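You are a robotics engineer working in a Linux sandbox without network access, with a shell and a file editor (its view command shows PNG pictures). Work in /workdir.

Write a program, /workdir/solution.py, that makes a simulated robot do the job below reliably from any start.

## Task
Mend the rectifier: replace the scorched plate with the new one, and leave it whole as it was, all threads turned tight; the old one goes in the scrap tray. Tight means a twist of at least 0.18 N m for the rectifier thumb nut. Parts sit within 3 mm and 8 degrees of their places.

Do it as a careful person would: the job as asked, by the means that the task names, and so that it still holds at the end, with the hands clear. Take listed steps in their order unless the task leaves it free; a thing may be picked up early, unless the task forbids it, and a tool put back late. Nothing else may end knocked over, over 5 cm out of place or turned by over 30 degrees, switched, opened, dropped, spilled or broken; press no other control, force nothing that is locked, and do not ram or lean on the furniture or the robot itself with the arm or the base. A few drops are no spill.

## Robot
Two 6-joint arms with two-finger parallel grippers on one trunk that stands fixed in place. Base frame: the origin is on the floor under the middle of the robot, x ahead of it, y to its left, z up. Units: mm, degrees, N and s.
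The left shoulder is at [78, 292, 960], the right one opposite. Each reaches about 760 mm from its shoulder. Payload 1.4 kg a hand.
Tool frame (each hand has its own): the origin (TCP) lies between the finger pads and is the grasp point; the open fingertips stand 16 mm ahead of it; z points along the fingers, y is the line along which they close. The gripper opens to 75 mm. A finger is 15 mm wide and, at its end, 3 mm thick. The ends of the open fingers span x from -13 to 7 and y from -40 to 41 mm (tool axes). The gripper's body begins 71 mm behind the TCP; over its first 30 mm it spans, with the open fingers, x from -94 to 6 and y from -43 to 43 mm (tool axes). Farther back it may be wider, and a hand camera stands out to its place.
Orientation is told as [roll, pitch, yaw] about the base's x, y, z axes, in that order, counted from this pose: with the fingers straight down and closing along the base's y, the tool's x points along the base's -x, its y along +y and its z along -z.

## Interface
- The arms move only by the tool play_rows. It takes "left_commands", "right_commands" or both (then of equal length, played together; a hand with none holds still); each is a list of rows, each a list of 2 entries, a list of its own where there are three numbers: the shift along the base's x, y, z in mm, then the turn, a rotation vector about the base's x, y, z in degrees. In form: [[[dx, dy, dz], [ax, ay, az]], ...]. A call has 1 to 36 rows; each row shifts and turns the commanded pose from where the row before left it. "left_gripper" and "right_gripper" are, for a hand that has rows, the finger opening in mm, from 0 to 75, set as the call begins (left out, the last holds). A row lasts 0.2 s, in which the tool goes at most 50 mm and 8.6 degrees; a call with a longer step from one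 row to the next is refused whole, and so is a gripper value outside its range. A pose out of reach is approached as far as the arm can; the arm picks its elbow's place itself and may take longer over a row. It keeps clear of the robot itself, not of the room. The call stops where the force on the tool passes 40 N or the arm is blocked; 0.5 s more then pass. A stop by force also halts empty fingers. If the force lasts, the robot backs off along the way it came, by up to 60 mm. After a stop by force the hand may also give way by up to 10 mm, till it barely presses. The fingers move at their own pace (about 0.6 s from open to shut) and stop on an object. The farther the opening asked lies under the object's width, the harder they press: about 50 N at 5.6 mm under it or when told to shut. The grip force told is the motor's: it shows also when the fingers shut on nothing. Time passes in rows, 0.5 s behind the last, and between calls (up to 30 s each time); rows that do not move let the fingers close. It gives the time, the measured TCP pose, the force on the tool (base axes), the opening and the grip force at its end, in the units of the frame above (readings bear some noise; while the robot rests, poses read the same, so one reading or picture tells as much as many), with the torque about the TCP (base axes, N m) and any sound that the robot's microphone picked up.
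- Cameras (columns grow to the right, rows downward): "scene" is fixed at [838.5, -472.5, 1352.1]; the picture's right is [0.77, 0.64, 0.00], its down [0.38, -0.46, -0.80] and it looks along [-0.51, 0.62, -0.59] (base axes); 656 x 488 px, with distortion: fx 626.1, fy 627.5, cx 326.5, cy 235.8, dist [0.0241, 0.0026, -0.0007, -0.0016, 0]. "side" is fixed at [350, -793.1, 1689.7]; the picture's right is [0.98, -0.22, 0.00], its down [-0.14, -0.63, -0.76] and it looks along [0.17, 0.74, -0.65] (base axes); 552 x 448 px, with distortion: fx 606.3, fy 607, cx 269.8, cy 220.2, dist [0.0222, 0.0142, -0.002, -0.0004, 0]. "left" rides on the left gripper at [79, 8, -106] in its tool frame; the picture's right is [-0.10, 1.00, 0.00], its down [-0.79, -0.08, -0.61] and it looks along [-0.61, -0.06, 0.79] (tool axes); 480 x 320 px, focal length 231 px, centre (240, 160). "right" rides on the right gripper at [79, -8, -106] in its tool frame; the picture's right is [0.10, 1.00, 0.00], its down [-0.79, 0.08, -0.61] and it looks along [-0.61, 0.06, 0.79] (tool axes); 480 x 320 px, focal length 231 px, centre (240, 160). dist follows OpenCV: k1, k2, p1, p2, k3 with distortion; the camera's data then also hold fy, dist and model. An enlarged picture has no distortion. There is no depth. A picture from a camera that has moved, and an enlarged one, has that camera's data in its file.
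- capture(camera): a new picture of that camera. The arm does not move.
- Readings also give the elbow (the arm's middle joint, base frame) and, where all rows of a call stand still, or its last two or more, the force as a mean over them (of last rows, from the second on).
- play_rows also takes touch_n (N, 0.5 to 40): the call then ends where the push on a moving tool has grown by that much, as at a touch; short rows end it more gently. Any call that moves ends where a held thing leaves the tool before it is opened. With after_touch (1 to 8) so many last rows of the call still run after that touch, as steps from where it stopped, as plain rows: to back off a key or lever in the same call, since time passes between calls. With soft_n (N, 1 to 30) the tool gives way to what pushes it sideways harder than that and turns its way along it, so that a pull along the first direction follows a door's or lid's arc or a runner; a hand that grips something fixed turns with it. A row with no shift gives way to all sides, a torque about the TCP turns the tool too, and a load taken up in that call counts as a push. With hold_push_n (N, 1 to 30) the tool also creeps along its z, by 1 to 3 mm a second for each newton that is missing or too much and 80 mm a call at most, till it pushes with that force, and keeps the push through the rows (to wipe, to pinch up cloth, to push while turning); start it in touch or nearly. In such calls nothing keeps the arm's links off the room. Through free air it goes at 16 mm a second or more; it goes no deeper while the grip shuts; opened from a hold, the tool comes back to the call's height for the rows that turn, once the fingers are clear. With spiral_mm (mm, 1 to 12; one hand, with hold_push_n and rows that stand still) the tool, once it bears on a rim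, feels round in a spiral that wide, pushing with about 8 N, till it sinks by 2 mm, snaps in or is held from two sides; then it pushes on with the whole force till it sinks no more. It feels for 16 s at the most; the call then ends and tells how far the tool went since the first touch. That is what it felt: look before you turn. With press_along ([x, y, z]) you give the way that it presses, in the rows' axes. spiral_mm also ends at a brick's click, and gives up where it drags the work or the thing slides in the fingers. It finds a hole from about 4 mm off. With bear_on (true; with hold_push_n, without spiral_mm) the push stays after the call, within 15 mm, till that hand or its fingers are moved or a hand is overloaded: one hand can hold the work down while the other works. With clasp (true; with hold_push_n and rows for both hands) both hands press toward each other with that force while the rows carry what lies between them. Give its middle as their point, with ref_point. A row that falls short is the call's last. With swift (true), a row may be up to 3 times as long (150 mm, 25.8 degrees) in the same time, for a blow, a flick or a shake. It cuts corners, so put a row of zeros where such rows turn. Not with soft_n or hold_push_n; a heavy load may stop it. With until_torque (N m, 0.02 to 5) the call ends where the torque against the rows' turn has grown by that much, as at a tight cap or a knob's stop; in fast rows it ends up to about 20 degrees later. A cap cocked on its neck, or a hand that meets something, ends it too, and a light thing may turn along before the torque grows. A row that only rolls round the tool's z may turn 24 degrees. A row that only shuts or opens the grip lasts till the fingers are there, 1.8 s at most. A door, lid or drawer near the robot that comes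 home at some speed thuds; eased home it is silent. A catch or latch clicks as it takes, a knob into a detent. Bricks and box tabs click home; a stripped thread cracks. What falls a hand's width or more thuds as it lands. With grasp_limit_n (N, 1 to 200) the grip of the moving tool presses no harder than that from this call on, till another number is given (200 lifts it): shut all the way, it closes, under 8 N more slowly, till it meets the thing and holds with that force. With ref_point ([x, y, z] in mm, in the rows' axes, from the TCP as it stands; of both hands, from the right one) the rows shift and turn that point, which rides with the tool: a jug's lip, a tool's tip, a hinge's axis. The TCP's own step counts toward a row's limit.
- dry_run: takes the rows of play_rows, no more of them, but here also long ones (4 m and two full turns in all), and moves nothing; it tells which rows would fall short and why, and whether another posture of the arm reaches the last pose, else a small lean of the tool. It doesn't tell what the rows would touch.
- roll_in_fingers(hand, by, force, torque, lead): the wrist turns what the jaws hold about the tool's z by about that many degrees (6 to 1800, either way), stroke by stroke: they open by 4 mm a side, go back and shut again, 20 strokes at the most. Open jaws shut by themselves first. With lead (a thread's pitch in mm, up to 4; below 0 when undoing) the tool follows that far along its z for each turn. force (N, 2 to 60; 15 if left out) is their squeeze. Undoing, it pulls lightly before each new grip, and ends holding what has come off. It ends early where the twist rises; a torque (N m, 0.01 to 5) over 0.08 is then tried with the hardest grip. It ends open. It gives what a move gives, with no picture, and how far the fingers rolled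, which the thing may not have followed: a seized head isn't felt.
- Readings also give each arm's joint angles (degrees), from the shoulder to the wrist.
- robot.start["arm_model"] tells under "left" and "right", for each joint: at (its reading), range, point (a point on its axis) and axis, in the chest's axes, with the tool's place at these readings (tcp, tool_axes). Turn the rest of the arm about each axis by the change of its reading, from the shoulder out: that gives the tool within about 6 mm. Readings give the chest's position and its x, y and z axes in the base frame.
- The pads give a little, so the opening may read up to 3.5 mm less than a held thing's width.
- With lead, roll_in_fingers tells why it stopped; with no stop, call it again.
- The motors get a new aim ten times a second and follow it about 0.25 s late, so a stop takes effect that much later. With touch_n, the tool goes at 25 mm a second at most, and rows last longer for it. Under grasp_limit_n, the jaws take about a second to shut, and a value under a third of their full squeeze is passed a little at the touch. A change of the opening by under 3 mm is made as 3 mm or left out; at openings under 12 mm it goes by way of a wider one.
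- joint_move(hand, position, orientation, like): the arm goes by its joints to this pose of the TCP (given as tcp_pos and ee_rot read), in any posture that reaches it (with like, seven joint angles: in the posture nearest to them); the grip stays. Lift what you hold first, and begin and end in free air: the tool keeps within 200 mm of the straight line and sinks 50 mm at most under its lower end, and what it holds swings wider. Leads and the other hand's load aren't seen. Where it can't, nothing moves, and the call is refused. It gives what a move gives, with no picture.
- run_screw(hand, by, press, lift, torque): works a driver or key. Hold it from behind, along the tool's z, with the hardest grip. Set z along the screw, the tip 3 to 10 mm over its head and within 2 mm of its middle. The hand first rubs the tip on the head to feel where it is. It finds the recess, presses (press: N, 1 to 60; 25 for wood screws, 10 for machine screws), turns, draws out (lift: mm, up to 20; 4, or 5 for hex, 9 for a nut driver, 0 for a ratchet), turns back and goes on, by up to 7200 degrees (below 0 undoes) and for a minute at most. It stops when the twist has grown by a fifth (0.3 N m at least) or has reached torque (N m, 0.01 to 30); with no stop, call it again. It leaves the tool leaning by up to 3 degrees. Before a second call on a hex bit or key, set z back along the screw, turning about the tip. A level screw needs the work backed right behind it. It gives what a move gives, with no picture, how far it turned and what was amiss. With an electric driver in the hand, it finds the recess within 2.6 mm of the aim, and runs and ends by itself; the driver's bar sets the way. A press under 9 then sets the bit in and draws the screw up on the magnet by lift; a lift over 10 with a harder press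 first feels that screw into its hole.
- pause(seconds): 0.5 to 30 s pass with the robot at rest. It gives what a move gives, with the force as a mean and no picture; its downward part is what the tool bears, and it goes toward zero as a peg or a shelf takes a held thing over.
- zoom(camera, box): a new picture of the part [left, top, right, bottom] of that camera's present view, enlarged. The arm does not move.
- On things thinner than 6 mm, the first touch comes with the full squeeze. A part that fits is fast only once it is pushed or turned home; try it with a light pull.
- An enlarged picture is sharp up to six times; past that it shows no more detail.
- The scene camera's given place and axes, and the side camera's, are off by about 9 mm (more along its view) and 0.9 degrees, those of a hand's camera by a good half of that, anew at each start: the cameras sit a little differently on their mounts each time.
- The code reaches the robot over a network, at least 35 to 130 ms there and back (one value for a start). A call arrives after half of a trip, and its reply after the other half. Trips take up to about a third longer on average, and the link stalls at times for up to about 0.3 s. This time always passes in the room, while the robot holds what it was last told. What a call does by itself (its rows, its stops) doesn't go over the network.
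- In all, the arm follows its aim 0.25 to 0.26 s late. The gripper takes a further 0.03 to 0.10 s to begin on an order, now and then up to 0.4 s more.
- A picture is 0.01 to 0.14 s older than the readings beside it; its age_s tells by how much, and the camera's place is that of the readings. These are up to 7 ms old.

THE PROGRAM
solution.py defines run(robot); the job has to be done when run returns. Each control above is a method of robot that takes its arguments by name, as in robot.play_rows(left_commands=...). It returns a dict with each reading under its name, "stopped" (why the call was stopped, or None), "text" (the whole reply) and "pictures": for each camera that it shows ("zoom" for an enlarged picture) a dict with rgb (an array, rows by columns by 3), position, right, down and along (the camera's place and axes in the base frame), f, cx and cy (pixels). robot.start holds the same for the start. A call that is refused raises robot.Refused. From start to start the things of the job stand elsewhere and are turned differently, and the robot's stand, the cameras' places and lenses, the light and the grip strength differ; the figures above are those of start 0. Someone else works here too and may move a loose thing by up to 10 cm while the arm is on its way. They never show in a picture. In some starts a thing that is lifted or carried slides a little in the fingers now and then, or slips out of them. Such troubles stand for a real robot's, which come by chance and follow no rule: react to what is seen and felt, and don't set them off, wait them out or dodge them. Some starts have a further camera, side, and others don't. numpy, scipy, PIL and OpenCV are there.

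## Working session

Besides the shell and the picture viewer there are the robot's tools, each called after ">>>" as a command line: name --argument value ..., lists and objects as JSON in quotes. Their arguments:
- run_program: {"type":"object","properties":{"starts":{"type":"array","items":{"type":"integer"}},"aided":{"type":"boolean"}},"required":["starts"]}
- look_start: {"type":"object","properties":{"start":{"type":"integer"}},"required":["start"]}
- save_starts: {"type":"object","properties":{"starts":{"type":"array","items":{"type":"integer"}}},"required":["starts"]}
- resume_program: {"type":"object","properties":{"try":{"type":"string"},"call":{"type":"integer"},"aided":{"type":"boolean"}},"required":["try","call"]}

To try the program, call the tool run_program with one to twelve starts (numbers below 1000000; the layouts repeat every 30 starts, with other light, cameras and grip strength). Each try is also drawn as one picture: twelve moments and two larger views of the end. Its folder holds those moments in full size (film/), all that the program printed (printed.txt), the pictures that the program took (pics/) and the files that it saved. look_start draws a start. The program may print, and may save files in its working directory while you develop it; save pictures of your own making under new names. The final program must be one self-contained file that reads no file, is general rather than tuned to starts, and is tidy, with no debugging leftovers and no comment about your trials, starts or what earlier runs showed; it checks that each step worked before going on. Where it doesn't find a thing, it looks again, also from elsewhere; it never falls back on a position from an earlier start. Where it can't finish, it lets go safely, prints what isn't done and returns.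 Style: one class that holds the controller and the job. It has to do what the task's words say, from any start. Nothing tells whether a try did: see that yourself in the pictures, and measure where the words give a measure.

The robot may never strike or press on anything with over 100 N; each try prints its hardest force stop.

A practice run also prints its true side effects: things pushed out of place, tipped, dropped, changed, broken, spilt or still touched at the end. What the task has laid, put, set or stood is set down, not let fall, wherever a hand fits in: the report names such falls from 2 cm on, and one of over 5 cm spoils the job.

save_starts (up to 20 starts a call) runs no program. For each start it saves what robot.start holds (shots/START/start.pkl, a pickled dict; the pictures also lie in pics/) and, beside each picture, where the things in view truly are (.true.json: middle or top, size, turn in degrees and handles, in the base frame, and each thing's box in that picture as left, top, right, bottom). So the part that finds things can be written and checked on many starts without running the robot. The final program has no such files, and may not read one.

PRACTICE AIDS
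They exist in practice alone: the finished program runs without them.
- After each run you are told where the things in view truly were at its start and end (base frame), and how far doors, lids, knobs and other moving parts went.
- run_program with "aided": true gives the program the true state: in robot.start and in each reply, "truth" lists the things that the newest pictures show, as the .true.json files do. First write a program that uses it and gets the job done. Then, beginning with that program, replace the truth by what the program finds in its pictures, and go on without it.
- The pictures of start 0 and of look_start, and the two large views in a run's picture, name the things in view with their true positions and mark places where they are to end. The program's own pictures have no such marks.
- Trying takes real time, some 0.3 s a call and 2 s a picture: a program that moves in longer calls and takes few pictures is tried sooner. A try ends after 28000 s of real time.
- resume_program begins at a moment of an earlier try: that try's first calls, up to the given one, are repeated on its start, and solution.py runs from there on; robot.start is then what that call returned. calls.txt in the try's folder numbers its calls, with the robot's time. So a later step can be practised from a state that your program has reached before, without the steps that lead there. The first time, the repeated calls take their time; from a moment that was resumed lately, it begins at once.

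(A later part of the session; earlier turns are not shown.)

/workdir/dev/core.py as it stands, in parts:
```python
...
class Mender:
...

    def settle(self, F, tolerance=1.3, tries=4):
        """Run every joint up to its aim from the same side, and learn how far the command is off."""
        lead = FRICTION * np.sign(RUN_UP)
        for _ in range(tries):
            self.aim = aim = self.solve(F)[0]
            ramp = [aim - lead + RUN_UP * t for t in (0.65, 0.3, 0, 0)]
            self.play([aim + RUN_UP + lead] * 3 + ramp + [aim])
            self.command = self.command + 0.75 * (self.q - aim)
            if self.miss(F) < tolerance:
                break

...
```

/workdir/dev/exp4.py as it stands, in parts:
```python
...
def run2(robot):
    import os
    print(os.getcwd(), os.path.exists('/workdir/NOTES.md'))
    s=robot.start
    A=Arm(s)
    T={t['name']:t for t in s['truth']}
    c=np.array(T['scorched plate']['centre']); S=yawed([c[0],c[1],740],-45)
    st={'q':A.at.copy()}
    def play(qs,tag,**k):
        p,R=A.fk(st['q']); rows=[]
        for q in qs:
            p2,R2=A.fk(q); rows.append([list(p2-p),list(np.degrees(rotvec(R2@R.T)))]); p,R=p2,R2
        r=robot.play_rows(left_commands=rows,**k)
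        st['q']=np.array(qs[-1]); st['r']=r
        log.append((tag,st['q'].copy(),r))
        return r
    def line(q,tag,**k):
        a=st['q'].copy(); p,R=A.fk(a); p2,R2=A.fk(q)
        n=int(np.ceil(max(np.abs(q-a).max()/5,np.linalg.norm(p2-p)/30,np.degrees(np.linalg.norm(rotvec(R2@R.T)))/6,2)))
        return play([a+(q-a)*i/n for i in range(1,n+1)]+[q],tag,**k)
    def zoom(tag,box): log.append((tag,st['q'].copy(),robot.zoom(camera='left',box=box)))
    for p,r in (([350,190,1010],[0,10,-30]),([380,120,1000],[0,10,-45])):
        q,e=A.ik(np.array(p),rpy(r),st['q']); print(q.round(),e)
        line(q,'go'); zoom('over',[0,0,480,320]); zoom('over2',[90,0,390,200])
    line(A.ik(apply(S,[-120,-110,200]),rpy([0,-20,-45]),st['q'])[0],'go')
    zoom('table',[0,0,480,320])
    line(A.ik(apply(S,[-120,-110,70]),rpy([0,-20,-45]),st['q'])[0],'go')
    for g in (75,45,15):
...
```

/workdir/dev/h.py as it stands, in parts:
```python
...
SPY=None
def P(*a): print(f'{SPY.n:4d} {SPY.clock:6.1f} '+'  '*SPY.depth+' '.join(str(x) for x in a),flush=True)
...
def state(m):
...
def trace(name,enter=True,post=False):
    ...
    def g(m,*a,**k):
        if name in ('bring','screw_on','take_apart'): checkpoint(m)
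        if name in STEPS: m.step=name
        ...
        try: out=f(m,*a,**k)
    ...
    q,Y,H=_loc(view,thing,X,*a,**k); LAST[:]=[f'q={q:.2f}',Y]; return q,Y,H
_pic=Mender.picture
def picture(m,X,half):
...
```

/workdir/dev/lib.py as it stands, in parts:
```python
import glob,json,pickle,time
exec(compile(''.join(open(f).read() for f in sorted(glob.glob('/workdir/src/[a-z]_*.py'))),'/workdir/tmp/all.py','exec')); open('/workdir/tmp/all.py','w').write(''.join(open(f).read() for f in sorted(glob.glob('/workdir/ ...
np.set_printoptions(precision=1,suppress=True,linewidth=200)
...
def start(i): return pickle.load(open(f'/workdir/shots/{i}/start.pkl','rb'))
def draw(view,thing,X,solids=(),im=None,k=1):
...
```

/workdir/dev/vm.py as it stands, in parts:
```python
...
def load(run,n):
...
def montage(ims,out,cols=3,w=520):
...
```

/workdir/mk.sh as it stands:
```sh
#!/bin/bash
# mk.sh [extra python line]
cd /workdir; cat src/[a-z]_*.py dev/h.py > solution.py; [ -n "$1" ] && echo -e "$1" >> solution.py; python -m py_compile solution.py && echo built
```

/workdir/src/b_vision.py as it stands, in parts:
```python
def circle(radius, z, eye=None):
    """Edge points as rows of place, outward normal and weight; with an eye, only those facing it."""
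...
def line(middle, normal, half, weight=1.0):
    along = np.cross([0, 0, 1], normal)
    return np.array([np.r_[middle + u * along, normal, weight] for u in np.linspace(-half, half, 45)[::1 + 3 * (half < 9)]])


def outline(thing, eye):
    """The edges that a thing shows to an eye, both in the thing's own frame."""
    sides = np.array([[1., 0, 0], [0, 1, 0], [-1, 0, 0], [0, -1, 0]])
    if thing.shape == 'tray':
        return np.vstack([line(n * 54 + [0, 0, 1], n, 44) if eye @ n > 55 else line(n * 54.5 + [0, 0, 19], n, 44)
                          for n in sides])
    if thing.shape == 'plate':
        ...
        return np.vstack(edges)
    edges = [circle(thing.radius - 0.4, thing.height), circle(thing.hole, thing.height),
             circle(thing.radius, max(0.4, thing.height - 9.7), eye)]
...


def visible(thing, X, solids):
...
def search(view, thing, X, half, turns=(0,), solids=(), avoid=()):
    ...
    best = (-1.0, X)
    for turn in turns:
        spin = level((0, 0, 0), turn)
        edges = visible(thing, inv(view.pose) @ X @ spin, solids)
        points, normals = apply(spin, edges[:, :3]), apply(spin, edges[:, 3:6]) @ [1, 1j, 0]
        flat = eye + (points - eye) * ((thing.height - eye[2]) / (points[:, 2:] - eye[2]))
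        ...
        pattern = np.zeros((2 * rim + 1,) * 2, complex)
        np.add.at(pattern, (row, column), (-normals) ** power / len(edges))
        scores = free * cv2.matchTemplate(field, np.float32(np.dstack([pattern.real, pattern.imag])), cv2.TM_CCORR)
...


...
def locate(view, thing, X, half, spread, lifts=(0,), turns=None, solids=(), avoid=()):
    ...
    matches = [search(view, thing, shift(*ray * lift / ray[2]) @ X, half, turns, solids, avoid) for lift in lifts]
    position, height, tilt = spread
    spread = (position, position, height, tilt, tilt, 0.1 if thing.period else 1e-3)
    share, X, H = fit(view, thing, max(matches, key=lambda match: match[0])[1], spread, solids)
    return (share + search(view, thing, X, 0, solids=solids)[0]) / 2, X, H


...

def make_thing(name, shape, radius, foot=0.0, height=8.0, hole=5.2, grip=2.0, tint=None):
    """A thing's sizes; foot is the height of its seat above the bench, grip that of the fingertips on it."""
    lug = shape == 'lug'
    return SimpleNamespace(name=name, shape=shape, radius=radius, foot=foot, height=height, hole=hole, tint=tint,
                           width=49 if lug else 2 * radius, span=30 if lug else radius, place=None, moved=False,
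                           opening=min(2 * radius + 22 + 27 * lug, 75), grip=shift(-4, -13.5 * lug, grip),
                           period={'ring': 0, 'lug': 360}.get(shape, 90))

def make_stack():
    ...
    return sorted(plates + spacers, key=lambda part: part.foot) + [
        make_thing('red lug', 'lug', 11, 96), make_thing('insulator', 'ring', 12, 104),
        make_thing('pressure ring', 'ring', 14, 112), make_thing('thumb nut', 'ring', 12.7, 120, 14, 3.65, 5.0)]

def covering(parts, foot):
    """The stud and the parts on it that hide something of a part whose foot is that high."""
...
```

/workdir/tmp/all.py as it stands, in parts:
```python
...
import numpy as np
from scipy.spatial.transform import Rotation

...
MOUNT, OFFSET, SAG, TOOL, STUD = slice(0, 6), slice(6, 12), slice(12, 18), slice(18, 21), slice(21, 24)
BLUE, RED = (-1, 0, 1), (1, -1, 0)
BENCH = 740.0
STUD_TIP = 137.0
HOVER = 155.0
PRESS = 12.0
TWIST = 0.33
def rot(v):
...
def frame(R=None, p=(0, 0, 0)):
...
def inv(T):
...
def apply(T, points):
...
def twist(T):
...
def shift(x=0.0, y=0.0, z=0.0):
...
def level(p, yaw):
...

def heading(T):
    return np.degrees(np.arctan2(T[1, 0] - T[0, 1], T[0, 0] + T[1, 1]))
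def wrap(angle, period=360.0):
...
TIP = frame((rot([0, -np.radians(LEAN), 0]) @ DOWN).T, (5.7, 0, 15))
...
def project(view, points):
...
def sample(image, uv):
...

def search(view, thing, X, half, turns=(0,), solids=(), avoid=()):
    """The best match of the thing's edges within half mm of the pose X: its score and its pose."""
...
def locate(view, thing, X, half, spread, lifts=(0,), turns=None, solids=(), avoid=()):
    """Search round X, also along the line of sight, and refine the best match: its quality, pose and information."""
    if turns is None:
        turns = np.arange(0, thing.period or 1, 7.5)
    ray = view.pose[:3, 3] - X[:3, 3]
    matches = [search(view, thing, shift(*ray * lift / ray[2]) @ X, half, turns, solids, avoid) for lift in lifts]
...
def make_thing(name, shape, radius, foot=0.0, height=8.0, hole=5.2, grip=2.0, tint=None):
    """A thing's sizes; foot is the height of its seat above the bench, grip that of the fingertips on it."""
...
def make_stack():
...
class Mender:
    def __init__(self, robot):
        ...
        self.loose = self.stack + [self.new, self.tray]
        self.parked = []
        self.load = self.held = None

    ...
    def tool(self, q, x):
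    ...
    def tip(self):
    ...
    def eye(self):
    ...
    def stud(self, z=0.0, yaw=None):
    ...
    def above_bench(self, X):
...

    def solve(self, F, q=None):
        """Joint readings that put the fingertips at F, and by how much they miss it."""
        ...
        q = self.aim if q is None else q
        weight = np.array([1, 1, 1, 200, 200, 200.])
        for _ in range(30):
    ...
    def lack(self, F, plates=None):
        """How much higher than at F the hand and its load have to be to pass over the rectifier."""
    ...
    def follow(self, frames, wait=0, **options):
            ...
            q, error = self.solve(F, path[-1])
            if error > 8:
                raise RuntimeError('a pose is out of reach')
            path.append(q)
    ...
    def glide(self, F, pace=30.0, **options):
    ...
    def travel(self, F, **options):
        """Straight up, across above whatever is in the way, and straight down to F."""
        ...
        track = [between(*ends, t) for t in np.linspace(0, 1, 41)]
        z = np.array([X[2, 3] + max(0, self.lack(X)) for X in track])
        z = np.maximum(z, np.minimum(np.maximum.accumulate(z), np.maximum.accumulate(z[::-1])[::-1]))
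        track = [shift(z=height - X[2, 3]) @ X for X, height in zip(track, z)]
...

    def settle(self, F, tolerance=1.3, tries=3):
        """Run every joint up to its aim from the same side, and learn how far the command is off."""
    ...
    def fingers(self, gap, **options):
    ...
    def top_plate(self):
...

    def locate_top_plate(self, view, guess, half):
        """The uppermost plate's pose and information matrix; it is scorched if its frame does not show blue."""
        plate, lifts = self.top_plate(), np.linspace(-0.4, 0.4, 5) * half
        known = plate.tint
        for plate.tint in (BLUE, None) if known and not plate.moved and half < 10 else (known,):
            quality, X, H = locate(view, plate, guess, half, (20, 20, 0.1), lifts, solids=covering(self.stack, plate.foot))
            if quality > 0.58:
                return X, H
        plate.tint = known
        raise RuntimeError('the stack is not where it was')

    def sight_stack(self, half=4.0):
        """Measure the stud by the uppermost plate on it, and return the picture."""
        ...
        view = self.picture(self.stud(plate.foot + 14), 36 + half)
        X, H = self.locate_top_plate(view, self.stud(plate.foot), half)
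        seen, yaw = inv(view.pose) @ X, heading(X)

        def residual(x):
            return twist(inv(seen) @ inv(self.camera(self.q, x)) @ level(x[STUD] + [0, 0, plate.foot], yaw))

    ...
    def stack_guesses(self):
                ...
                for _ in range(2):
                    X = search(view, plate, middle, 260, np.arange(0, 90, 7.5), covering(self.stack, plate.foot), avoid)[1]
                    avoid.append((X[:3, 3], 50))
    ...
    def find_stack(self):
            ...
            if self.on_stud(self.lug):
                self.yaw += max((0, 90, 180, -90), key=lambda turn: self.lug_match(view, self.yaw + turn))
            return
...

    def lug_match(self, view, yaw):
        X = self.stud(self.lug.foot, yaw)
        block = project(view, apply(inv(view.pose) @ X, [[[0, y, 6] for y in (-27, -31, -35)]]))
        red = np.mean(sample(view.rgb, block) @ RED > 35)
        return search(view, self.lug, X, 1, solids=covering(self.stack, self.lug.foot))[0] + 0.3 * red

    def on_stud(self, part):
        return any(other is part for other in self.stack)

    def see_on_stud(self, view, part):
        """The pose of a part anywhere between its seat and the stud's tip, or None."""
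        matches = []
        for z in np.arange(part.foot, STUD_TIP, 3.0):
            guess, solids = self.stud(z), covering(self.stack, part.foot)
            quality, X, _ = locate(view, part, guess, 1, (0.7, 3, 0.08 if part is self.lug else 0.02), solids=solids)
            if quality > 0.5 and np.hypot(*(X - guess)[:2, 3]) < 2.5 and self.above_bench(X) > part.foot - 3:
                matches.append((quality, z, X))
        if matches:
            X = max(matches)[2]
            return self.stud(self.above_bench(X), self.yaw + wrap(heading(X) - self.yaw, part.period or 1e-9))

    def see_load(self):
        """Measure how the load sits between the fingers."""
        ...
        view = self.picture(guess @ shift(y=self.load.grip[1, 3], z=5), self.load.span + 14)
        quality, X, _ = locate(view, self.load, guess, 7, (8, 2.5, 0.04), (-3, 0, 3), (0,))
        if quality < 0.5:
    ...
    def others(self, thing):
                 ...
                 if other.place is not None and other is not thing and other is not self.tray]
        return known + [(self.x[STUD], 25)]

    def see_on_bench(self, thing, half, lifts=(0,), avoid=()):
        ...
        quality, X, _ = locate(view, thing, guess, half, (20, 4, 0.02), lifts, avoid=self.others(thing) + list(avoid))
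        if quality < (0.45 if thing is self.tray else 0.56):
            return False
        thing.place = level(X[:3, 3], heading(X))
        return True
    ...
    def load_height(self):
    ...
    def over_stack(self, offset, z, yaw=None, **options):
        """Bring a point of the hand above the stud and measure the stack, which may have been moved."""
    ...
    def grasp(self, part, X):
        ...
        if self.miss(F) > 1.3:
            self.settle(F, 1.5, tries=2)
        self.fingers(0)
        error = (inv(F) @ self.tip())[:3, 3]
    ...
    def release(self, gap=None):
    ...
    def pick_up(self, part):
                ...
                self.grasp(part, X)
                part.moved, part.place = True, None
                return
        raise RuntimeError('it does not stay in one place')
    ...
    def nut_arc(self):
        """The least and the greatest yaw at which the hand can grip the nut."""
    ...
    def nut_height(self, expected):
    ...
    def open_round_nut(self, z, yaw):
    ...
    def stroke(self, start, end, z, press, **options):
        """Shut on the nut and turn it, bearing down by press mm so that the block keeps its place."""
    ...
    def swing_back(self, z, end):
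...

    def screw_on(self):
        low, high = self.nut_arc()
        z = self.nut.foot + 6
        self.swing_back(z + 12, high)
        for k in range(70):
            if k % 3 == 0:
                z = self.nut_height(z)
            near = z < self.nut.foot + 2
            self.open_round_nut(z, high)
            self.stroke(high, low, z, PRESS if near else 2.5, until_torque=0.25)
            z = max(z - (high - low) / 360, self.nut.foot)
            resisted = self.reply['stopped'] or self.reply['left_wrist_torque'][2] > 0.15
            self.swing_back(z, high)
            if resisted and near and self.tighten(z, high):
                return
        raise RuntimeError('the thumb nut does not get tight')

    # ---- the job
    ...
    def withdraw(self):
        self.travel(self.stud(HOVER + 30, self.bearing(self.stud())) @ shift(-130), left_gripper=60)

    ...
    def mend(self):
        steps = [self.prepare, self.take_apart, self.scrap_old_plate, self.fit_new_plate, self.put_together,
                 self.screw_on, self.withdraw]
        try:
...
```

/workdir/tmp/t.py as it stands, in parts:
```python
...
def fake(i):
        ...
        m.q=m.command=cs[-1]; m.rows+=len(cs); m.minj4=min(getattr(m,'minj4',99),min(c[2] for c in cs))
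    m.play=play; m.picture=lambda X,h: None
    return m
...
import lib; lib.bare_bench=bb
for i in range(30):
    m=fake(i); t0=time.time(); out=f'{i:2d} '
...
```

View /workdir/tmp/m.png

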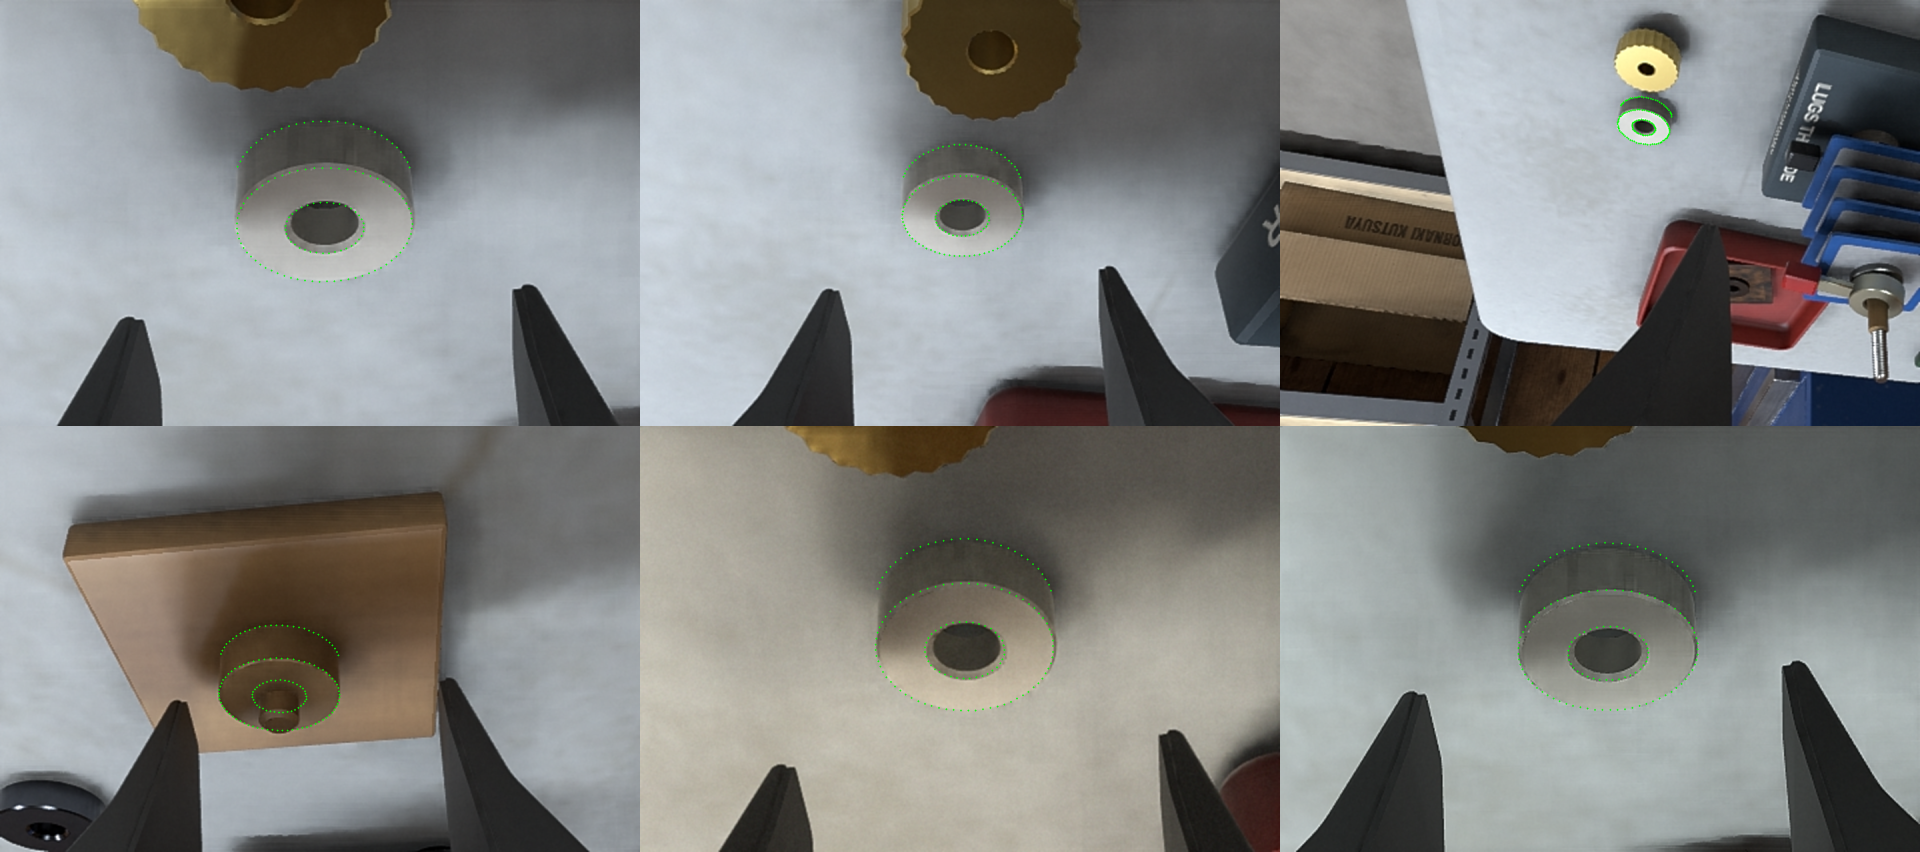

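```bash
cd /workdir && cat > dev/ev.py <<'E'
import sys,os,re; sys.path.insert(0,'/workdir/dev')
from vm import *
import lib
S=make_stack(); TH={'spacer':S[5],'red lug':S[7],'insulator':S[8],'pressure ring':S[9],'thumb nut':S[10],'plate':S[6],'new plate':S[6],'scorched plate':make_thing('s','plate',25),'scrap tray':make_thing('scrap tray', 'tray', 55, height=19, tint=RED)}
TN={'spacer':'plate spacer','red lug':'red lug','insulator':'stack insulator','pressure ring':'pressure ring','thumb nut':'rectifier thumb nut','plate':'rectifier plate','new plate':'new plate','scorched plate':'scorched plate'}
def lines(run,key):
    for l in open(f'/workdir/runs/{run}/printed.txt'):
        if key in l and re.match(r'\s*\d+\s',l): yield int(l.split()[0]),l
def bench_cases(runs):
    for run in runs:
        for n,l in lines(run,' bench '):
            m=re.search(r'bench (.*) (\d+) (True|False) S\[([^\]]*)\]y(-?\d+) -> S\[([^\]]*)\]y(-?\d+) q=(\S+)',l)
            yield run,n,m[1],int(m[2]),m[3]=='True',np.array(m[4].split(),float),float(m[5]),np.array(m[6].split(),float),float(m[8])
E
cat > tmp/t3.py <<'E'
import sys; sys.path.insert(0,'/workdir/dev')
from ev import *
runs=['023_start0','023_start3','023_start5','023_start8']
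close=[c for c in bench_cases(runs) if c[3]<100 and c[2] not in('scrap tray',)]
wide=[c for c in bench_cases(runs) if c[3]==100][::6]
out={}
for run,n,name,half,ok,g,gy,f,q0 in close:
    d=load(run,n); G=d.stud@level(g,gy); G[2,3]=d.stud[2,3]+(16 if name=='new plate' else 4*(name[:2]=='sc'))
    q,X,_=locate(d.view,TH[name],G,half,(20,4,.02),(-6,0,6)); p=(inv(d.stud)@X)[:3,3]
    key=name+('-rest' if p[0]<-100 and p[1]>-30 and name=='insulator' else '')
    out.setdefault(key,[]).append(f'{q:.2f}/{p[2]:.1f}')
for k,v in out.items(): print(k,*v)
out={}
for run,n,*_ in wide:
    d=load(run,n); st=[t for t in d.truth if t['name']=='rectifier block']
    known=[(np.array(t['centre']),30) for t in d.truth if t['name'] in TN.values() or t['name']=='plate rest']+[(d.stud[:3,3],30)]
    for name in ['spacer','insulator','pressure ring','thumb nut','red lug']:
        q,X,_=locate(d.view,TH[name],d.X@shift(z=-5),100,(20,4,.02),(-4,4),avoid=known); out.setdefault(name,[]).append(round(q,2))
for k,v in out.items(): print('false',k,sorted(v)[::-1][:8])
E
time python tmp/t3.py
```

```text
thumb nut 0.76/1.6 0.77/1.7 0.74/1.1 0.70/1.9 0.70/1.5 0.73/1.5
pressure ring 0.87/0.9 0.88/0.4 0.86/-0.2 0.76/1.2 0.78/0.5 0.84/0.3
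insulator 0.70/4.8 0.60/3.5 0.72/1.6 0.59/3.5 0.48/2.2 0.53/2.2 0.55/4.4 0.59/2.9 0.58/2.0 0.57/2.0 0.41/0.6 0.62/1.8 0.51/1.9 0.55/1.9 0.41/2.7 0.60/4.2 0.64/4.2
red lug 0.87/0.4 0.82/0.0 0.75/1.1 0.73/1.7
plate 0.93/2.6 0.93/2.1 0.94/0.9 0.93/1.0
spacer 0.64/0.5 0.69/0.1 0.66/2.0 0.64/0.9
scorched plate 0.84/6.3 0.82/6.2
new plate 0.93/16.5 0.94/17.2
insulator-rest 0.59/3.0 0.51/1.9 0.61/3.1 0.57/2.9 0.54/2.4 0.59/3.6 0.56/3.0 0.53/3.7 0.55/3.6
false spacer [np.float64(0.54), np.float64(0.53), np.float64(0.5), np.float64(0.46), np.float64(0.46), np.float64(0.45), np.float64(0.44), np.float64(0.44)]
false insulator [np.float64(0.6), np.float64(0.54), np.float64(0.53), np.float64(0.53), np.float64(0.52), np.float64(0.52), np.float64(0.51), np.float64(0.49)]
false pressure ring [np.float64(0.49), np.float64(0.46), np.float64(0.45), np.float64(0.45), np.float64(0.45), np.float64(0.45), np.float64(0.44), np.float64(0.44)]
false thumb nut [np.float64(0.57), np.float64(0.57), np.float64(0.56), np.float64(0.56), np.float64(0.55), np.float64(0.55), np.float64(0.54), np.float64(0.53)]
false red lug [np.float64(0.5), np.float64(0.48), np.float64(0.47), np.float64(0.47), np.float64(0.47), np.float64(0.47), np.float64(0.47), np.float64(0.47)]
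real	1m58.347s
user	1m55.281s
sys	0m3.485s
```

```bash
cd /workdir && python - <<'E'
s=open('dev/lib.py').read()
s=s.replace("exec(compile(''.join(open(f).read() for f in sorted(glob.glob('/workdir/src/[a-z]_*.py'))),'/workdir/tmp/all.py','exec')); open('/workdir/tmp/all.py','w').write(''.join(open(f).read() for f in sorted(glob.glob('/workdir/src/[a-z]_*.py'))))",
"""import os
os.environ['OMP_NUM_THREADS']=os.environ['OPENBLAS_NUM_THREADS']='1'
SRC=''.join(open(f).read() for f in sorted(glob.glob('/workdir/src/[a-z]_*.py')))
for a,b in eval(os.environ.get('SUB','[]')):
    assert a in SRC,a
    SRC=SRC.replace(a,b)
open('/workdir/tmp/all.py','w').write(SRC); exec(compile(SRC,'/workdir/tmp/all.py','exec')); cv2.setNumThreads(1)""")
open('dev/lib.py','w').write(s)
s=open('tmp/t3.py').read()
s=s.replace("round(q,2)","round(float(q),2)").replace("[::6]","[::14]").replace("['spacer','insulator','pressure ring','thumb nut','red lug']","['spacer','insulator','thumb nut']")
open('tmp/t3.py','w').write(s)
E
(SUB="[('b > 11','b > 4.5'),('3.0 ** power','1.5 ** power')]" python tmp/t3.py > tmp/o1 &
SUB="[('b > 11','b > 4.5'),('3.0 ** power','1.5 ** power'),('circle(thing.hole, thing.height),','circle(thing.hole, thing.height) * [1,1,1,1,1,1,.25],')]" python tmp/t3.py > tmp/o2; wait); cat tmp/o1; echo; cat tmp/o2
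```

```text
thumb nut 0.76/1.6 0.78/1.7 0.76/1.1 0.71/2.0 0.70/1.5 0.74/1.7
pressure ring 0.87/0.9 0.88/0.4 0.87/-0.2 0.78/1.2 0.79/0.5 0.84/0.3
insulator 0.80/4.7 0.73/3.4 0.79/1.6 0.70/3.3 0.63/2.1 0.64/2.2 0.68/3.7 0.68/2.7 0.69/2.0 0.69/1.8 0.62/2.9 0.72/1.9 0.64/1.6 0.64/2.0 0.54/4.9 0.67/4.5 0.73/4.0
red lug 0.88/0.4 0.84/0.0 0.80/1.1 0.79/1.7
plate 0.96/2.6 0.96/2.1 0.97/0.9 0.96/1.0
spacer 0.67/0.5 0.72/0.1 0.68/1.9 0.65/0.9
scorched plate 0.85/6.3 0.84/6.2
new plate 0.96/16.5 0.97/17.2
insulator-rest 0.62/3.0 0.57/2.1 0.64/3.0 0.61/2.8 0.64/3.0 0.61/3.6 0.61/2.7 0.59/3.7 0.60/3.7
false spacer [0.56, 0.55, 0.53, 0.51, 0.49, 0.44, 0.43, 0.43]
false insulator [0.56, 0.53, 0.53, 0.51, 0.46, 0.45, 0.44, 0.43]
false thumb nut [0.6, 0.59, 0.54, 0.52, 0.48, 0.47, 0.46, 0.43]

thumb nut 0.78/1.7 0.80/1.9 0.78/1.1 0.74/2.0 0.70/1.5 0.75/1.7
pressure ring 0.86/0.9 0.87/0.4 0.85/-0.1 0.77/1.2 0.79/0.5 0.83/0.3
insulator 0.79/4.7 0.76/4.0 0.80/1.4 0.72/3.2 0.63/5.0 0.69/5.2 0.71/4.3 0.72/4.3 0.69/4.1 0.69/1.8 0.64/4.4 0.72/1.8 0.66/1.4 0.67/2.8 0.59/5.1 0.75/4.4 0.75/4.0
red lug 0.89/0.3 0.84/0.0 0.79/0.9 0.81/1.8
plate 0.96/2.6 0.96/2.1 0.97/0.9 0.96/1.0
spacer 0.77/0.5 0.83/0.1 0.72/2.0 0.69/1.1
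scorched plate 0.85/6.3 0.84/6.2
new plate 0.96/16.5 0.97/17.2
insulator-rest 0.69/3.0 0.63/2.1 0.70/3.1 0.67/3.0 0.70/3.0 0.67/3.6 0.67/2.8 0.63/3.7 0.66/3.6
false spacer [0.62, 0.59, 0.56, 0.51, 0.49, 0.47, 0.47, 0.47]
false insulator [0.59, 0.58, 0.58, 0.55, 0.5, 0.48, 0.48, 0.47]
false thumb nut [0.64, 0.6, 0.58, 0.57, 0.48, 0.47, 0.46, 0.42]
```

```bash
cd /workdir && cp -r src tmp/src_v1 && python - <<'E'
def sub(f,*pairs):
    s=open(f).read()
    for a,b in pairs:
        assert s.count(a)==1,(f,a,s.count(a))
        s=s.replace(a,b)
    open(f,'w').write(s)
open('dev/ed.py','w').write('''def sub(f,*pairs):
    f='/workdir/src/'+{'a':'a_geometry','b':'b_vision','c':'c_arm','d':'d_see','e':'e_job'}.get(f,f)+'.py'
    s=open(f).read()
    for a,b in pairs:
        assert s.count(a)==1,(f,a,s.count(a))
        s=s.replace(a,b)
    open(f,'w').write(s)
def method(f,name,text):
    import re
    f='/workdir/src/'+{'a':'a_geometry','b':'b_vision','c':'c_arm','d':'d_see','e':'e_job'}.get(f,f)+'.py'
    s=open(f).read()
    m=re.search(r'^( *)def '+name+r'\\(.*\\n(?:\\1 +.*\\n|\\n(?=\\1 +))*',s,re.M); assert m,name
    s=s[:m.start()]+text.lstrip('\\n')+s[m.end()+(0 if text else 1):]
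    open(f,'w').write(s)
''')
E
cat > tmp/e1.py <<'E'
import sys; sys.path.insert(0,'/workdir/dev')
from ed import *
sub('a',("from scipy.spatial.transform import Rotation","from scipy.ndimage import maximum_filter1d\nfrom scipy.spatial.transform import Rotation"))
sub('b',('b > 11','b > (11 if thing.tint else 4.5)'),('3.0 ** power','(3.0 if thing.tint else 1.5) ** power'),
 ("circle(thing.radius - 0.4, thing.height)","circle(thing.radius - thing.bevel, thing.height)"),
 ("[::1 + 3 * (half < 9)]","[::1 + 2 * (half < 9)]"),
 ("""    for turn in turns:
        spin = level((0, 0, 0), turn)
        edges = visible(thing, inv(view.pose) @ X @ spin, solids)
""","""    spins = [level((0, 0, 0), turn) for turn in turns]
    outlines = [visible(thing, inv(view.pose) @ X @ spin, solids) for spin in spins]
    for spin, edges in zip(spins, outlines):
"""),("power / len(edges))","power / max(map(len, outlines)))"),
 ("grip=2.0, tint=None):","grip=2.0, tint=None, bevel=0.4):"),
 ("hole=hole, tint=tint,\n","hole=hole, tint=tint,\n                           bevel=bevel,\n"),
 ("make_thing('insulator', 'ring', 12, 104)","make_thing('insulator', 'ring', 12, 104, bevel=0.1)"))
method('b','covering','''
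def covering(stack, thing):
    """What may hide the edges of a part on the stud: the stud, the parts above it and a plate's own hub."""
    solids = [((0, 0), 4.3, 8, STUD_TIP - thing.foot)] + [((0, 0), 11.5, 4, 7.5)] * (thing.shape == 'plate')
    for part in stack:
        low = part.foot - thing.foot
        if low > 0:
            solids.append(((0, 0), 11.5 if part.shape == 'plate' else part.radius + 0.5, low, low + part.height))
        if low > 0 and part.shape == 'lug':
            solids += [((0, -20), (4, 12), low + 2, low + 6), ((0, -32), (6, 7), low, low + 8)]
    return solids


def colour_share(view, X, points, tint, least):
    """The share of these points of the frame X that show the tint."""
    rgb = sample(view.rgb, project(view, apply(inv(view.pose) @ X, [points])))[0]
    return np.mean(rgb @ tint > least * (rgb.mean(1) + 10))
''')
sub('c',("def solve(self, F, q=None):","def solve(self, F, q=None, lever=200.0):"),("np.array([1, 1, 1, 200, 200, 200.])","np.repeat([1, lever], 3)"),
("""            if error > 8:
""","""            if error > 3:
                q, error = self.solve(F, q, lever=25.0)
            if error > 12:
"""),
("""        z = np.array([X[2, 3] + max(0, self.lack(X)) for X in track])
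""","""        length = np.hypot(*(F - A)[:2, 3]) + 1e-6
        z = np.array([X[2, 3] + max(0, self.lack(X) + min(6, length / 5)) for X in track])
        z = maximum_filter1d(z, 1 + 2 * min(int(1200 / length), 40), mode='nearest')
"""),
("tolerance=1.3, tries=3","tolerance=1.3, tries=4"),
("        self.parked = []\n","        self.parked, self.clutter = [], []\n"))
method('d','locate_top_plate','''
    def locate_top_plate(self, view, guess, half):
        """The uppermost plate's pose and information matrix; it is scorched if its frame does not show blue."""
        plate, lifts = self.top_plate(), np.linspace(-0.4, 0.4, 5) * half
        known, rim = plate.tint, np.vstack([line(n * 22.5 + [0, 0, 5], n, 20)[:, :3] for n in SIDES])
        for plate.tint in (BLUE, None) if known and not plate.moved and half < 10 else (known,):
            quality, X, H = locate(view, plate, guess, half, (20, 20, 0.1), lifts, solids=covering(self.stack, plate))
            if quality > (0.58 if plate.tint else 0.66 if colour_share(view, X, rim, BLUE, 0.4) < 0.2 else 1):
                return X, H
        plate.tint = known
        raise RuntimeError('the stack is not where it was')
''')
sub('b',("    sides = np.array([[1., 0, 0], [0, 1, 0], [-1, 0, 0], [0, -1, 0]])\n",""))
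s=open('/workdir/src/b_vision.py').read().replace('in sides','in SIDES'); open('/workdir/src/b_vision.py','w').write(s)
sub('a',("BENCH = 740.0","SIDES = np.array([[1., 0, 0], [0, 1, 0], [-1, 0, 0], [0, -1, 0]])\nBENCH = 740.0"))
sub('d',("        X, H = self.locate_top_plate(view, self.stud(plate.foot), half)\n","""        try:
            X, H = self.locate_top_plate(view, self.stud(plate.foot), half)
        except RuntimeError:
            X, H = self.locate_top_plate(view, self.stud(plate.foot), 16)
"""),
("covering(self.stack, plate.foot), avoid","covering(self.stack, plate), avoid"),
("covering(self.stack, part.foot)","covering(self.stack, part)"),
("(8, 2.5, 0.04), (-3, 0, 3), (0,))","(8, 2.5, 0.04, 0.02), (-3, 0, 3), (0,))"),
("return known + [(self.x[STUD], 25)]","return known + self.clutter + [(self.x[STUD], 25)]"),
("""        if quality < (0.45 if thing is self.tray else 0.56):
            return False
""","""        expected = np.hypot(*(X - guess)[:2, 3]) < 8
        if quality < (0.45 if thing is self.tray else 0.5 if expected else 0.6):
            return False
        if abs(self.above_bench(X)) < 7:
            ray = view.pose[:3, 3] - X[:3, 3]
            X = shift(*-0.6 * self.above_bench(X) * ray / ray[2]) @ X
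"""))
sub('b',("""    position, height, tilt = spread
    spread = (position, position, height, tilt, tilt, 0.1 if thing.period else 1e-3)
""","""    position, height, tilt, yaw = (*spread, 0.1)[:4]
    spread = (position, position, height, tilt, tilt, yaw if thing.period else 1e-3)
"""))
method('d','lug_match','''
    def lug_match(self, view, yaw):
        X, solids = self.stud(self.lug.foot, yaw), covering(self.stack, self.lug)
        shown = len(visible(self.lug, inv(view.pose) @ X, solids))
        red = colour_share(view, X, [[0, y, 6] for y in (-27, -31, -35)], RED, 0.35)
        return search(view, self.lug, X, 1, solids=solids)[0] * shown + 20 * red
''')
sub('e',("self.settle(F, 1.5, tries=2)\n        self.fingers(0)","self.settle(F, 1.5)\n        self.fingers(0)"),
("self.settle(F, 1.5, tries=2)","self.settle(F, 2.0)"),
("""                part.moved, part.place = True, None
""","""                if self.above_bench(X) > 10:
                    self.clutter.append((X[:3, 3] * [1, 1, 0] + [0, 0, self.x[STUD][2]], 30))
                part.moved, part.place = True, None
"""))
method('e','tighten','''
    def twist_on_nut(self):
        lever = (self.tip() @ inv(TIP) - self.stud())[:3, 3] / 1000
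        return self.reply['left_wrist_torque'][2] + np.cross(lever, self.reply['left_contact_force'])[2]

    def tighten(self, z, yaw, end):
        """Turn on step by step, bearing down once the nut resists; tells whether it got well past tight."""
        self.fingers(0)
        self.load, twists, press = self.nut, [0, 0], 2.5
        while yaw > end + 3 and np.mean(twists[-2:]) < TWIST:
            if twists[-1] > 0.14 and press < PRESS:
                press = PRESS
            else:
                yaw = max(yaw - (6 if twists[-1] > 0.14 else 22), end)
            self.glide(self.stud(z - press, yaw) @ self.nut.grip, pace=6)
            twists.append(self.twist_on_nut())
        self.load_height()
        self.glide(self.stud(z, heading(self.tip())) @ self.nut.grip, pace=6)
        return np.mean(twists[-2:]) > TWIST
''')
method('e','screw_on','''
    def screw_on(self):
        low, high = self.nut_arc()
        z = self.nut.foot + 6
        self.swing_back(z + 12, high)
        for k in range(45):
            if k % 2 == 0:
                z = self.nut_height(z)
            self.open_round_nut(z, high)
            if z > self.nut.foot + 2.8:
                self.stroke(high, low, z, 2.5, until_torque=0.45)
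            elif self.tighten(z, high, low):
                return self.release(44)
            z = max(z - (high - low) / 360, self.nut.foot)
            self.swing_back(z, high)
        raise RuntimeError('the thumb nut does not get tight')
''')
E
python tmp/e1.py && python - <<'E'
s=open('/workdir/dev/h.py').read()
s=s.replace("_pic=Mender.picture","""_tw=Mender.twist_on_nut
def twist_on_nut(m):
    t=_tw(m); P(f'twist {t:.2f} aim {heading(inv(m.stud())@m.tool(m.aim,m.x)@TIP):.1f} is {heading(inv(m.stud())@m.tip()):.1f}',state(m)); return t
Mender.twist_on_nut=twist_on_nut
_pl=Mender.play
def play(m,cs,**k):
    try: return _pl(m,cs,**k)
    finally:
        with open('plays.txt','a') as f: print(SPY.n,len(cs),m.q.round(1),np.array2string(m.q-m.aim,precision=2),apply(frame(inv(m.stud())[:3,:3]),(m.tool(m.q,m.x)@TIP-m.tool(m.aim,m.x)@TIP)[:3,3]),m.gap,m.reply['left_contact_force'],file=f)
Mender.play=play
_pic=Mender.picture""")
open('/workdir/dev/h.py','w').write(s)
E
cat > tmp/t4.py <<'E'
import sys; sys.path.insert(0,'/workdir/dev')
from ev import *
def fake(i,d):
    m=Mender(SimpleNamespace(start=start(i),Refused=KeyError)); m.x[STUD]=d.stud[:3,3]; m.yaw=heading(d.stud); m.stack=m.stack[:len(d.stack)]; return m
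for i in (0,3,5,8):
    run=f'023_start{i}'
    for n,l in lines(run,'view red lug'):
        try: d=load(run,n)
        except: continue
        m=fake(i,d); X=m.see_on_stud(d.view,make_stack()[7]); print(run,n,l.split('->')[1].strip(),'now',None if X is None else (round(m.above_bench(X),1),round(heading(X)-m.yaw,1)))
    for n,l in list(lines(run,' stack ['))[:5]:
        d=load(run,n); m=fake(i,d)
        try: X,H=m.locate_top_plate(d.view,m.stud(88),4)
        except RuntimeError: print('wide'); X,H=m.locate_top_plate(d.view,m.stud(88),16)
        m.x[STUD]=X[:3,3]-[0,0,88]; m.yaw+=wrap(heading(X)-m.yaw,90)
        print(run,n,m.top_plate().tint,[round(float(m.lug_match(d.view,m.yaw+t))) for t in (0,90,180,-90)])
    for n,l in [x for x in lines(run,' stack [') if i in(3,5) and 'None' in x[1]]:
        d=load(run,n); m=fake(i,d); m.locate_top_plate(d.view,m.stud(72),4); print(run,n,m.top_plate().tint)
E
python tmp/t4.py
```

```text
023_start0 145 S[ 0.   0.  96.2]y91 now (np.float64(96.4), np.float64(-3.7))
023_start0 5 (-1, 0, 1) [88, 23, 7, 0]
023_start0 7 (-1, 0, 1) [84, 10, 13, 2]
wide
023_start0 9 (-1, 0, 1) [73, 21, 23, 17]
023_start0 11 (-1, 0, 1) [94, 21, 11, 8]
023_start0 27 (-1, 0, 1) [91, 22, 12, 11]
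023_start3 129 S[ 0.  0. 96.]y-1 now (np.float64(96.2), np.float64(-4.6))
023_start3 259 S[ 0.   0.  98.2]y90 now (np.float64(96.7), np.float64(-8.0))
023_start3 262 S[ 0.  0. 96.]y-3 now (np.float64(96.0), np.float64(-6.1))
023_start3 264 S[ 0.   0.  95.7]y-1 now (np.float64(98.6), np.float64(-6.3))
023_start3 280 S[ 0.   0.  97.9]y86 now (np.float64(96.8), np.float64(-6.6))
023_start3 283 S[ 0.   0.  98.2]y-1 now (np.float64(95.5), np.float64(-4.3))
023_start3 285 S[ 0.   0.  95.6]y-0 now (np.float64(95.6), np.float64(-4.2))
023_start3 304 S[ 0.   0.  96.4]y101 now (np.float64(97.8), np.float64(11.7))
023_start3 307 S[ 0.   0.  96.4]y14 now (np.float64(96.3), np.float64(12.8))
023_start3 309 S[ 0.   0.  99.1]y14 now (np.float64(96.2), np.float64(13.1))
023_start3 326 S[ 0.   0.  96.7]y-1 now (np.float64(96.6), np.float64(-7.7))
023_start3 5 (-1, 0, 1) [84, 29, 18, 1]
023_start3 7 (-1, 0, 1) [83, 1, 38, 4]
023_start3 9 (-1, 0, 1) [83, 19, 38, 19]
023_start3 11 (-1, 0, 1) [91, 21, -3, 8]
023_start3 25 (-1, 0, 1) [96, 27, -2, 6]
023_start3 157 None
023_start3 159 None
023_start3 172 None
023_start3 174 None
023_start5 129 S[ 0.   0.  97.3]y-3 now (np.float64(96.3), np.float64(-8.5))
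023_start5 261 S[ 0.   0.  98.7]y97 now (np.float64(98.4), np.float64(-12.3))
023_start5 264 S[ 0.   0.  96.4]y-3 now (np.float64(95.7), np.float64(-6.9))
023_start5 266 S[ 0.   0.  97.2]y-2 now (np.float64(96.4), np.float64(-7.7))
023_start5 283 S[ 0.   0.  99.2]y0 now (np.float64(99.5), np.float64(-7.3))
023_start5 7 (-1, 0, 1) [26, 4, -10, 84]
023_start5 9 (-1, 0, 1) [85, 8, 9, -6]
023_start5 11 (-1, 0, 1) [75, 23, 9, 16]
023_start5 13 (-1, 0, 1) [94, 22, 13, 10]
023_start5 27 (-1, 0, 1) [96, 21, 11, 8]
023_start5 157 None
023_start5 159 None
023_start5 172 None
023_start5 174 None
023_start8 146 S[ 0.   0.  97.5]y106 now None
023_start8 5 (-1, 0, 1) [23, 4, -1, 87]
023_start8 7 (-1, 0, 1) [87, 2, 9, -1]
023_start8 9 (-1, 0, 1) [62, 17, 27, 14]
023_start8 11 (-1, 0, 1) [96, 21, 10, 6]
023_start8 25 (-1, 0, 1) [97, 21, 14, 12]
```

```bash
cd /workdir && cat > tmp/t5.py <<'E'
import sys; sys.path.insert(0,'/workdir/dev')
from ev import *
def fake(i,d):
    m=Mender(SimpleNamespace(start=start(i),Refused=KeyError)); m.x[STUD]=d.stud[:3,3]; m.yaw=heading(d.stud); m.stack=m.stack[:len(d.stack)]; return m
ims=[]
for i,n in [(0,145),(8,146),(3,129),(3,259),(3,304),(3,326),(5,129),(5,261),(5,283)]:
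        run=f'023_start{i}'
        d=load(run,n); lug=make_stack()[7]
        m=fake(i,d); t=[t for t in d.truth if t['name']=='red lug'][0]; print(run,n,t['centre'],t['yaw'],t.get('tilt'),end=' | ')
        for z in (96,99):
            q,X,_=locate(d.view,lug,m.stud(z),1,(0.7,3,0.08),solids=covering(m.stack,lug)); e=twist(inv(m.stud(96))@X); print(round(q,2),e[:3],np.degrees(e[3:]),end=' ')
        G=m.stud(97.5,heading(X)+5)@frame(rot([np.radians(8),0,0]))
        q,X,_=locate(d.view,lug,G,1,(0.7,2,0.02),turns=(-7,0,7),solids=covering(m.stack,lug)); e=twist(inv(m.stud(96))@X); print('T',round(q,2),e[:3],np.degrees(e[3:]))
        ims.append(draw(d.view,lug,X,covering(m.stack,lug),k=2)[...,::-1])
montage(ims,'tmp/m.png',3,600)
E
python tmp/t5.py
```

```text
023_start0 145 [539.0, 128.0, 839.0] -42.0 9 | 0.84 [ 1.6 -0.6  0.6] [ 5.  -0.6 -0.3] 0.79 [-0.9 -0.6  3.6] [ 5.1  0.9 -0.7] T 0.85 [ 0.2 -0.2  2.2] [7.8 0.7 2. ]
023_start8 146 [540.0, 128.0, 839.0] -41.0 11 | 0.84 [-0.1  4.4  2.3] [ 8.1 -0.2  3.2] 0.79 [-1.5  4.   4.3] [ 8.7 -0.3  3. ] T 0.84 [-0.1  4.5  2.1] [8.1 0.6 3.6]
023_start3 129 [468.0, 199.0, 839.0] -44.0 7 | 0.87 [0.2 1.6 0.3] [ 5.6  0.  -1.2] 0.87 [-1.1  1.5  1.8] [ 5.4  0.6 -1.5] T 0.86 [-0.5  1.8  1.1] [7.2 0.5 0.1]
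023_start3 259 [468.0, 199.0, 839.0] -44.0 9 | 0.67 [0.3 0.1 1.3] [ 5.8  0.  -3.2] 0.66 [-1.8  0.1  3.2] [ 5.9  1.1 -3.5] T 0.71 [0.2 0.3 1.4] [ 7.8  0.4 -1.1]
023_start3 304 [470.0, 196.0, 839.0] -29.0 4 | 0.75 [-1.9  1.2  1.7] [ 1.7 -2.2 12.6] 0.75 [-2.1  1.1  1.9] [ 1.3 -2.  12.1] T 0.7 [-1.8  1.7  1.4] [ 7.3 -1.1 19.2]
023_start3 326 [469.0, 199.0, 839.0] -41.0 11 | 0.71 [1.7 0.4 1. ] [ 6.6 -3.  -1.3] 0.68 [-1.9  0.6  4.2] [ 6.2 -1.2 -2.4] T 0.78 [0.  0.9 2.4] [ 8.9 -1.   1.3]
023_start5 129 [468.0, 129.0, 839.0] -45.0 10 | 0.84 [1.6 0.1 0.9] [ 6.7 -3.4 -3.7] 0.83 [-0.6  0.   3.4] [ 6.6 -2.1 -4.1] T 0.84 [0.6 0.4 1.7] [ 8.9 -0.8 -1.4]
023_start5 261 [468.0, 129.0, 839.0] -45.0 11 | 0.79 [ 1.6 -0.2  2.2] [ 8.5 -2.6 -2.6] 0.73 [ 0.6 -0.5  3. ] [ 7.  -1.9 -4.8] T 0.79 [ 0.9 -0.2  2.6] [ 8.9 -1.3 -2.3]
023_start5 283 [469.0, 128.0, 839.0] -39.0 11 | 0.6 [0.7 0.6 1.8] [ 3.3 -4.1 -1.8] 0.71 [-0.5  0.2  3.4] [ 6.7 -2.2  0.1] T 0.76 [0.2 0.5 2.6] [ 8.8 -1.5  3.1]
```

```bash
cd /workdir && cat > tmp/e2.py <<'E'
import sys; sys.path.insert(0,'/workdir/dev')
from ed import *
sub('a',("def heading(T):",'''def roll(angle):
    return frame(rot([np.radians(angle), 0, 0]))


def spins(period, droop=0.0):
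    """Turns in small steps through one period of a thing's symmetry."""
    return [level((0, 0, 0), turn) @ roll(droop) for turn in np.arange(0, period or 1, 7.5)]


def heading(T):'''))
sub('b',("def search(view, thing, X, half, turns=(0,), solids=(), avoid=()):","def search(view, thing, X, half, turns=(np.eye(4),), solids=(), avoid=()):"),
("    spins = [level((0, 0, 0), turn) for turn in turns]\n",""),("for spin in spins]","for spin in turns]"),("zip(spins, outlines)","zip(turns, outlines)"),
("""    if turns is None:
        turns = np.arange(0, thing.period or 1, 7.5)
""","    turns = turns or spins(thing.period)\n"))
sub('d',("np.arange(0, 90, 7.5)","spins(90)"),("(-3, 0, 3), (0,))","(-3, 0, 3), spins(0))"))
method('d','see_on_stud','''
    def see_on_stud(self, view, part):
        """The pose of a part anywhere between its seat and the stud's tip, or None. A free lug droops."""
        solids, matches = covering(self.stack, part), []
        turns = spins(part.period, 8 * (part is self.lug and not any(other.foot > part.foot for other in self.stack)))
        for z in np.arange(part.foot, STUD_TIP, 3.0):
            quality, X, _ = locate(view, part, self.stud(z), 1, (0.7, 3, 0.03), turns=turns, solids=solids)
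            if quality > 0.55 and np.hypot(*(X - self.stud())[:2, 3]) < 3 and self.above_bench(X) > part.foot - 3:
                matches.append((quality, z, X))
        if matches:
            X = max(matches)[2]
            return self.stud(self.above_bench(X), self.yaw + wrap(heading(X) - self.yaw, part.period or 1e-9))
''')
sub('e',("""        self.withdraw""","""        self.withdraw""")) if 0 else None
sub('e',("""        self.travel(self.stud(HOVER + 30, self.bearing""","""        self.see_on_stud(self.over_stack(self.lug.grip, HOVER), self.lug)
        self.travel(self.stud(HOVER + 30, self.bearing"""))
E
python tmp/e2.py; sed -i 's/m.see_on_stud(d.view,make_stack()\[7\])/m.see_on_stud(d.view,m.lug)/' tmp/t4.py; time python tmp/t4.py | grep now | sed 's/np.float64//g'; sed -i 's/m.picture=lambda X,h: None/m.picture=lambda X,h: None; m.sight_stack=lambda *a: None; m.see_on_stud=lambda *a: None/; s/for i in range(30)/for i in range(0,30,4)/' tmp/t.py; python tmp/t.py; ./mk.sh
```

```text
023_start0 145 S[ 0.   0.  96.2]y91 now ((98.5), (1.6))
023_start3 129 S[ 0.  0. 96.]y-1 now ((96.4), (-0.1))
023_start3 259 S[ 0.   0.  98.2]y90 now ((96.7), (-0.7))
023_start3 262 S[ 0.  0. 96.]y-3 now ((96.3), (-0.2))
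023_start3 264 S[ 0.   0.  95.7]y-1 now ((96.3), (-0.4))
023_start3 280 S[ 0.   0.  97.9]y86 now ((96.1), (1.5))
023_start3 283 S[ 0.   0.  98.2]y-1 now ((96.2), (1.2))
023_start3 285 S[ 0.   0.  95.6]y-0 now ((96.2), (1.2))
023_start3 304 S[ 0.   0.  96.4]y101 now ((97.9), (18.4))
023_start3 307 S[ 0.   0.  96.4]y14 now ((98.5), (16.5))
023_start3 309 S[ 0.   0.  99.1]y14 now ((97.1), (16.2))
023_start3 326 S[ 0.   0.  96.7]y-1 now ((97.2), (1.2))
023_start5 129 S[ 0.   0.  97.3]y-3 now ((97.4), (-1.5))
023_start5 261 S[ 0.   0.  98.7]y97 now ((98.2), (-2.0))
023_start5 264 S[ 0.   0.  96.4]y-3 now ((96.6), (-0.1))
023_start5 266 S[ 0.   0.  97.2]y-2 now ((97.3), (-0.5))
023_start5 283 S[ 0.   0.  99.2]y0 now ((97.8), (3.3))
023_start8 146 S[ 0.   0.  97.5]y106 now None
 0 [  -4 -104] | [-92 -40][  -4 -104][  36 -104][ -44 -104][-92 -96][ 76 -80] !! a pose is out of reach 3s
 4 [  -4 -104] | [-92 -40][  -4 -104][  36 -104][ -44 -104][-92 -96][ 68 -88] tray tilt 8 z 7 j4 37 arc 130 5s
 8 [  -4 -104] | [-92 -40][  -4 -104][  36 -104][ -44 -104][ 84 -96] !! a pose is out of reach 2s
12 [  -4 -104] | [-92 -40][  -4 -104][  36 -104] !! a pose is out of reach 1s
16 [  -4 -104] | [-92 -40][  -4 -104][  36 -104][ -44 -104][-92 -96][ 76 -80] tray tilt 0 z 4 j4 29 arc 130 3s
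20 [  -4 -104] | [-92 -40][  -4 -104][  36 -104][ -44 -104][-92 -96][ 76 -80] tray tilt 0 z 4 j4 39 arc 130 3s
24 [  -4 -104] | [-92 -40][  -4 -104][  36 -104][ -44 -104][-92 -96][ 76 -80] tray tilt 0 z 4 j4 37 arc 130 3s
28 [  -4 -104] | [-92 -40][  -4 -104][  36 -104][ -44 -104][-92 -96][ 76 -80] tray tilt 8 z 7 j4 34 arc 130 4s
built
real	1m43.132s
user	1m25.188s
sys	0m0.407s
```

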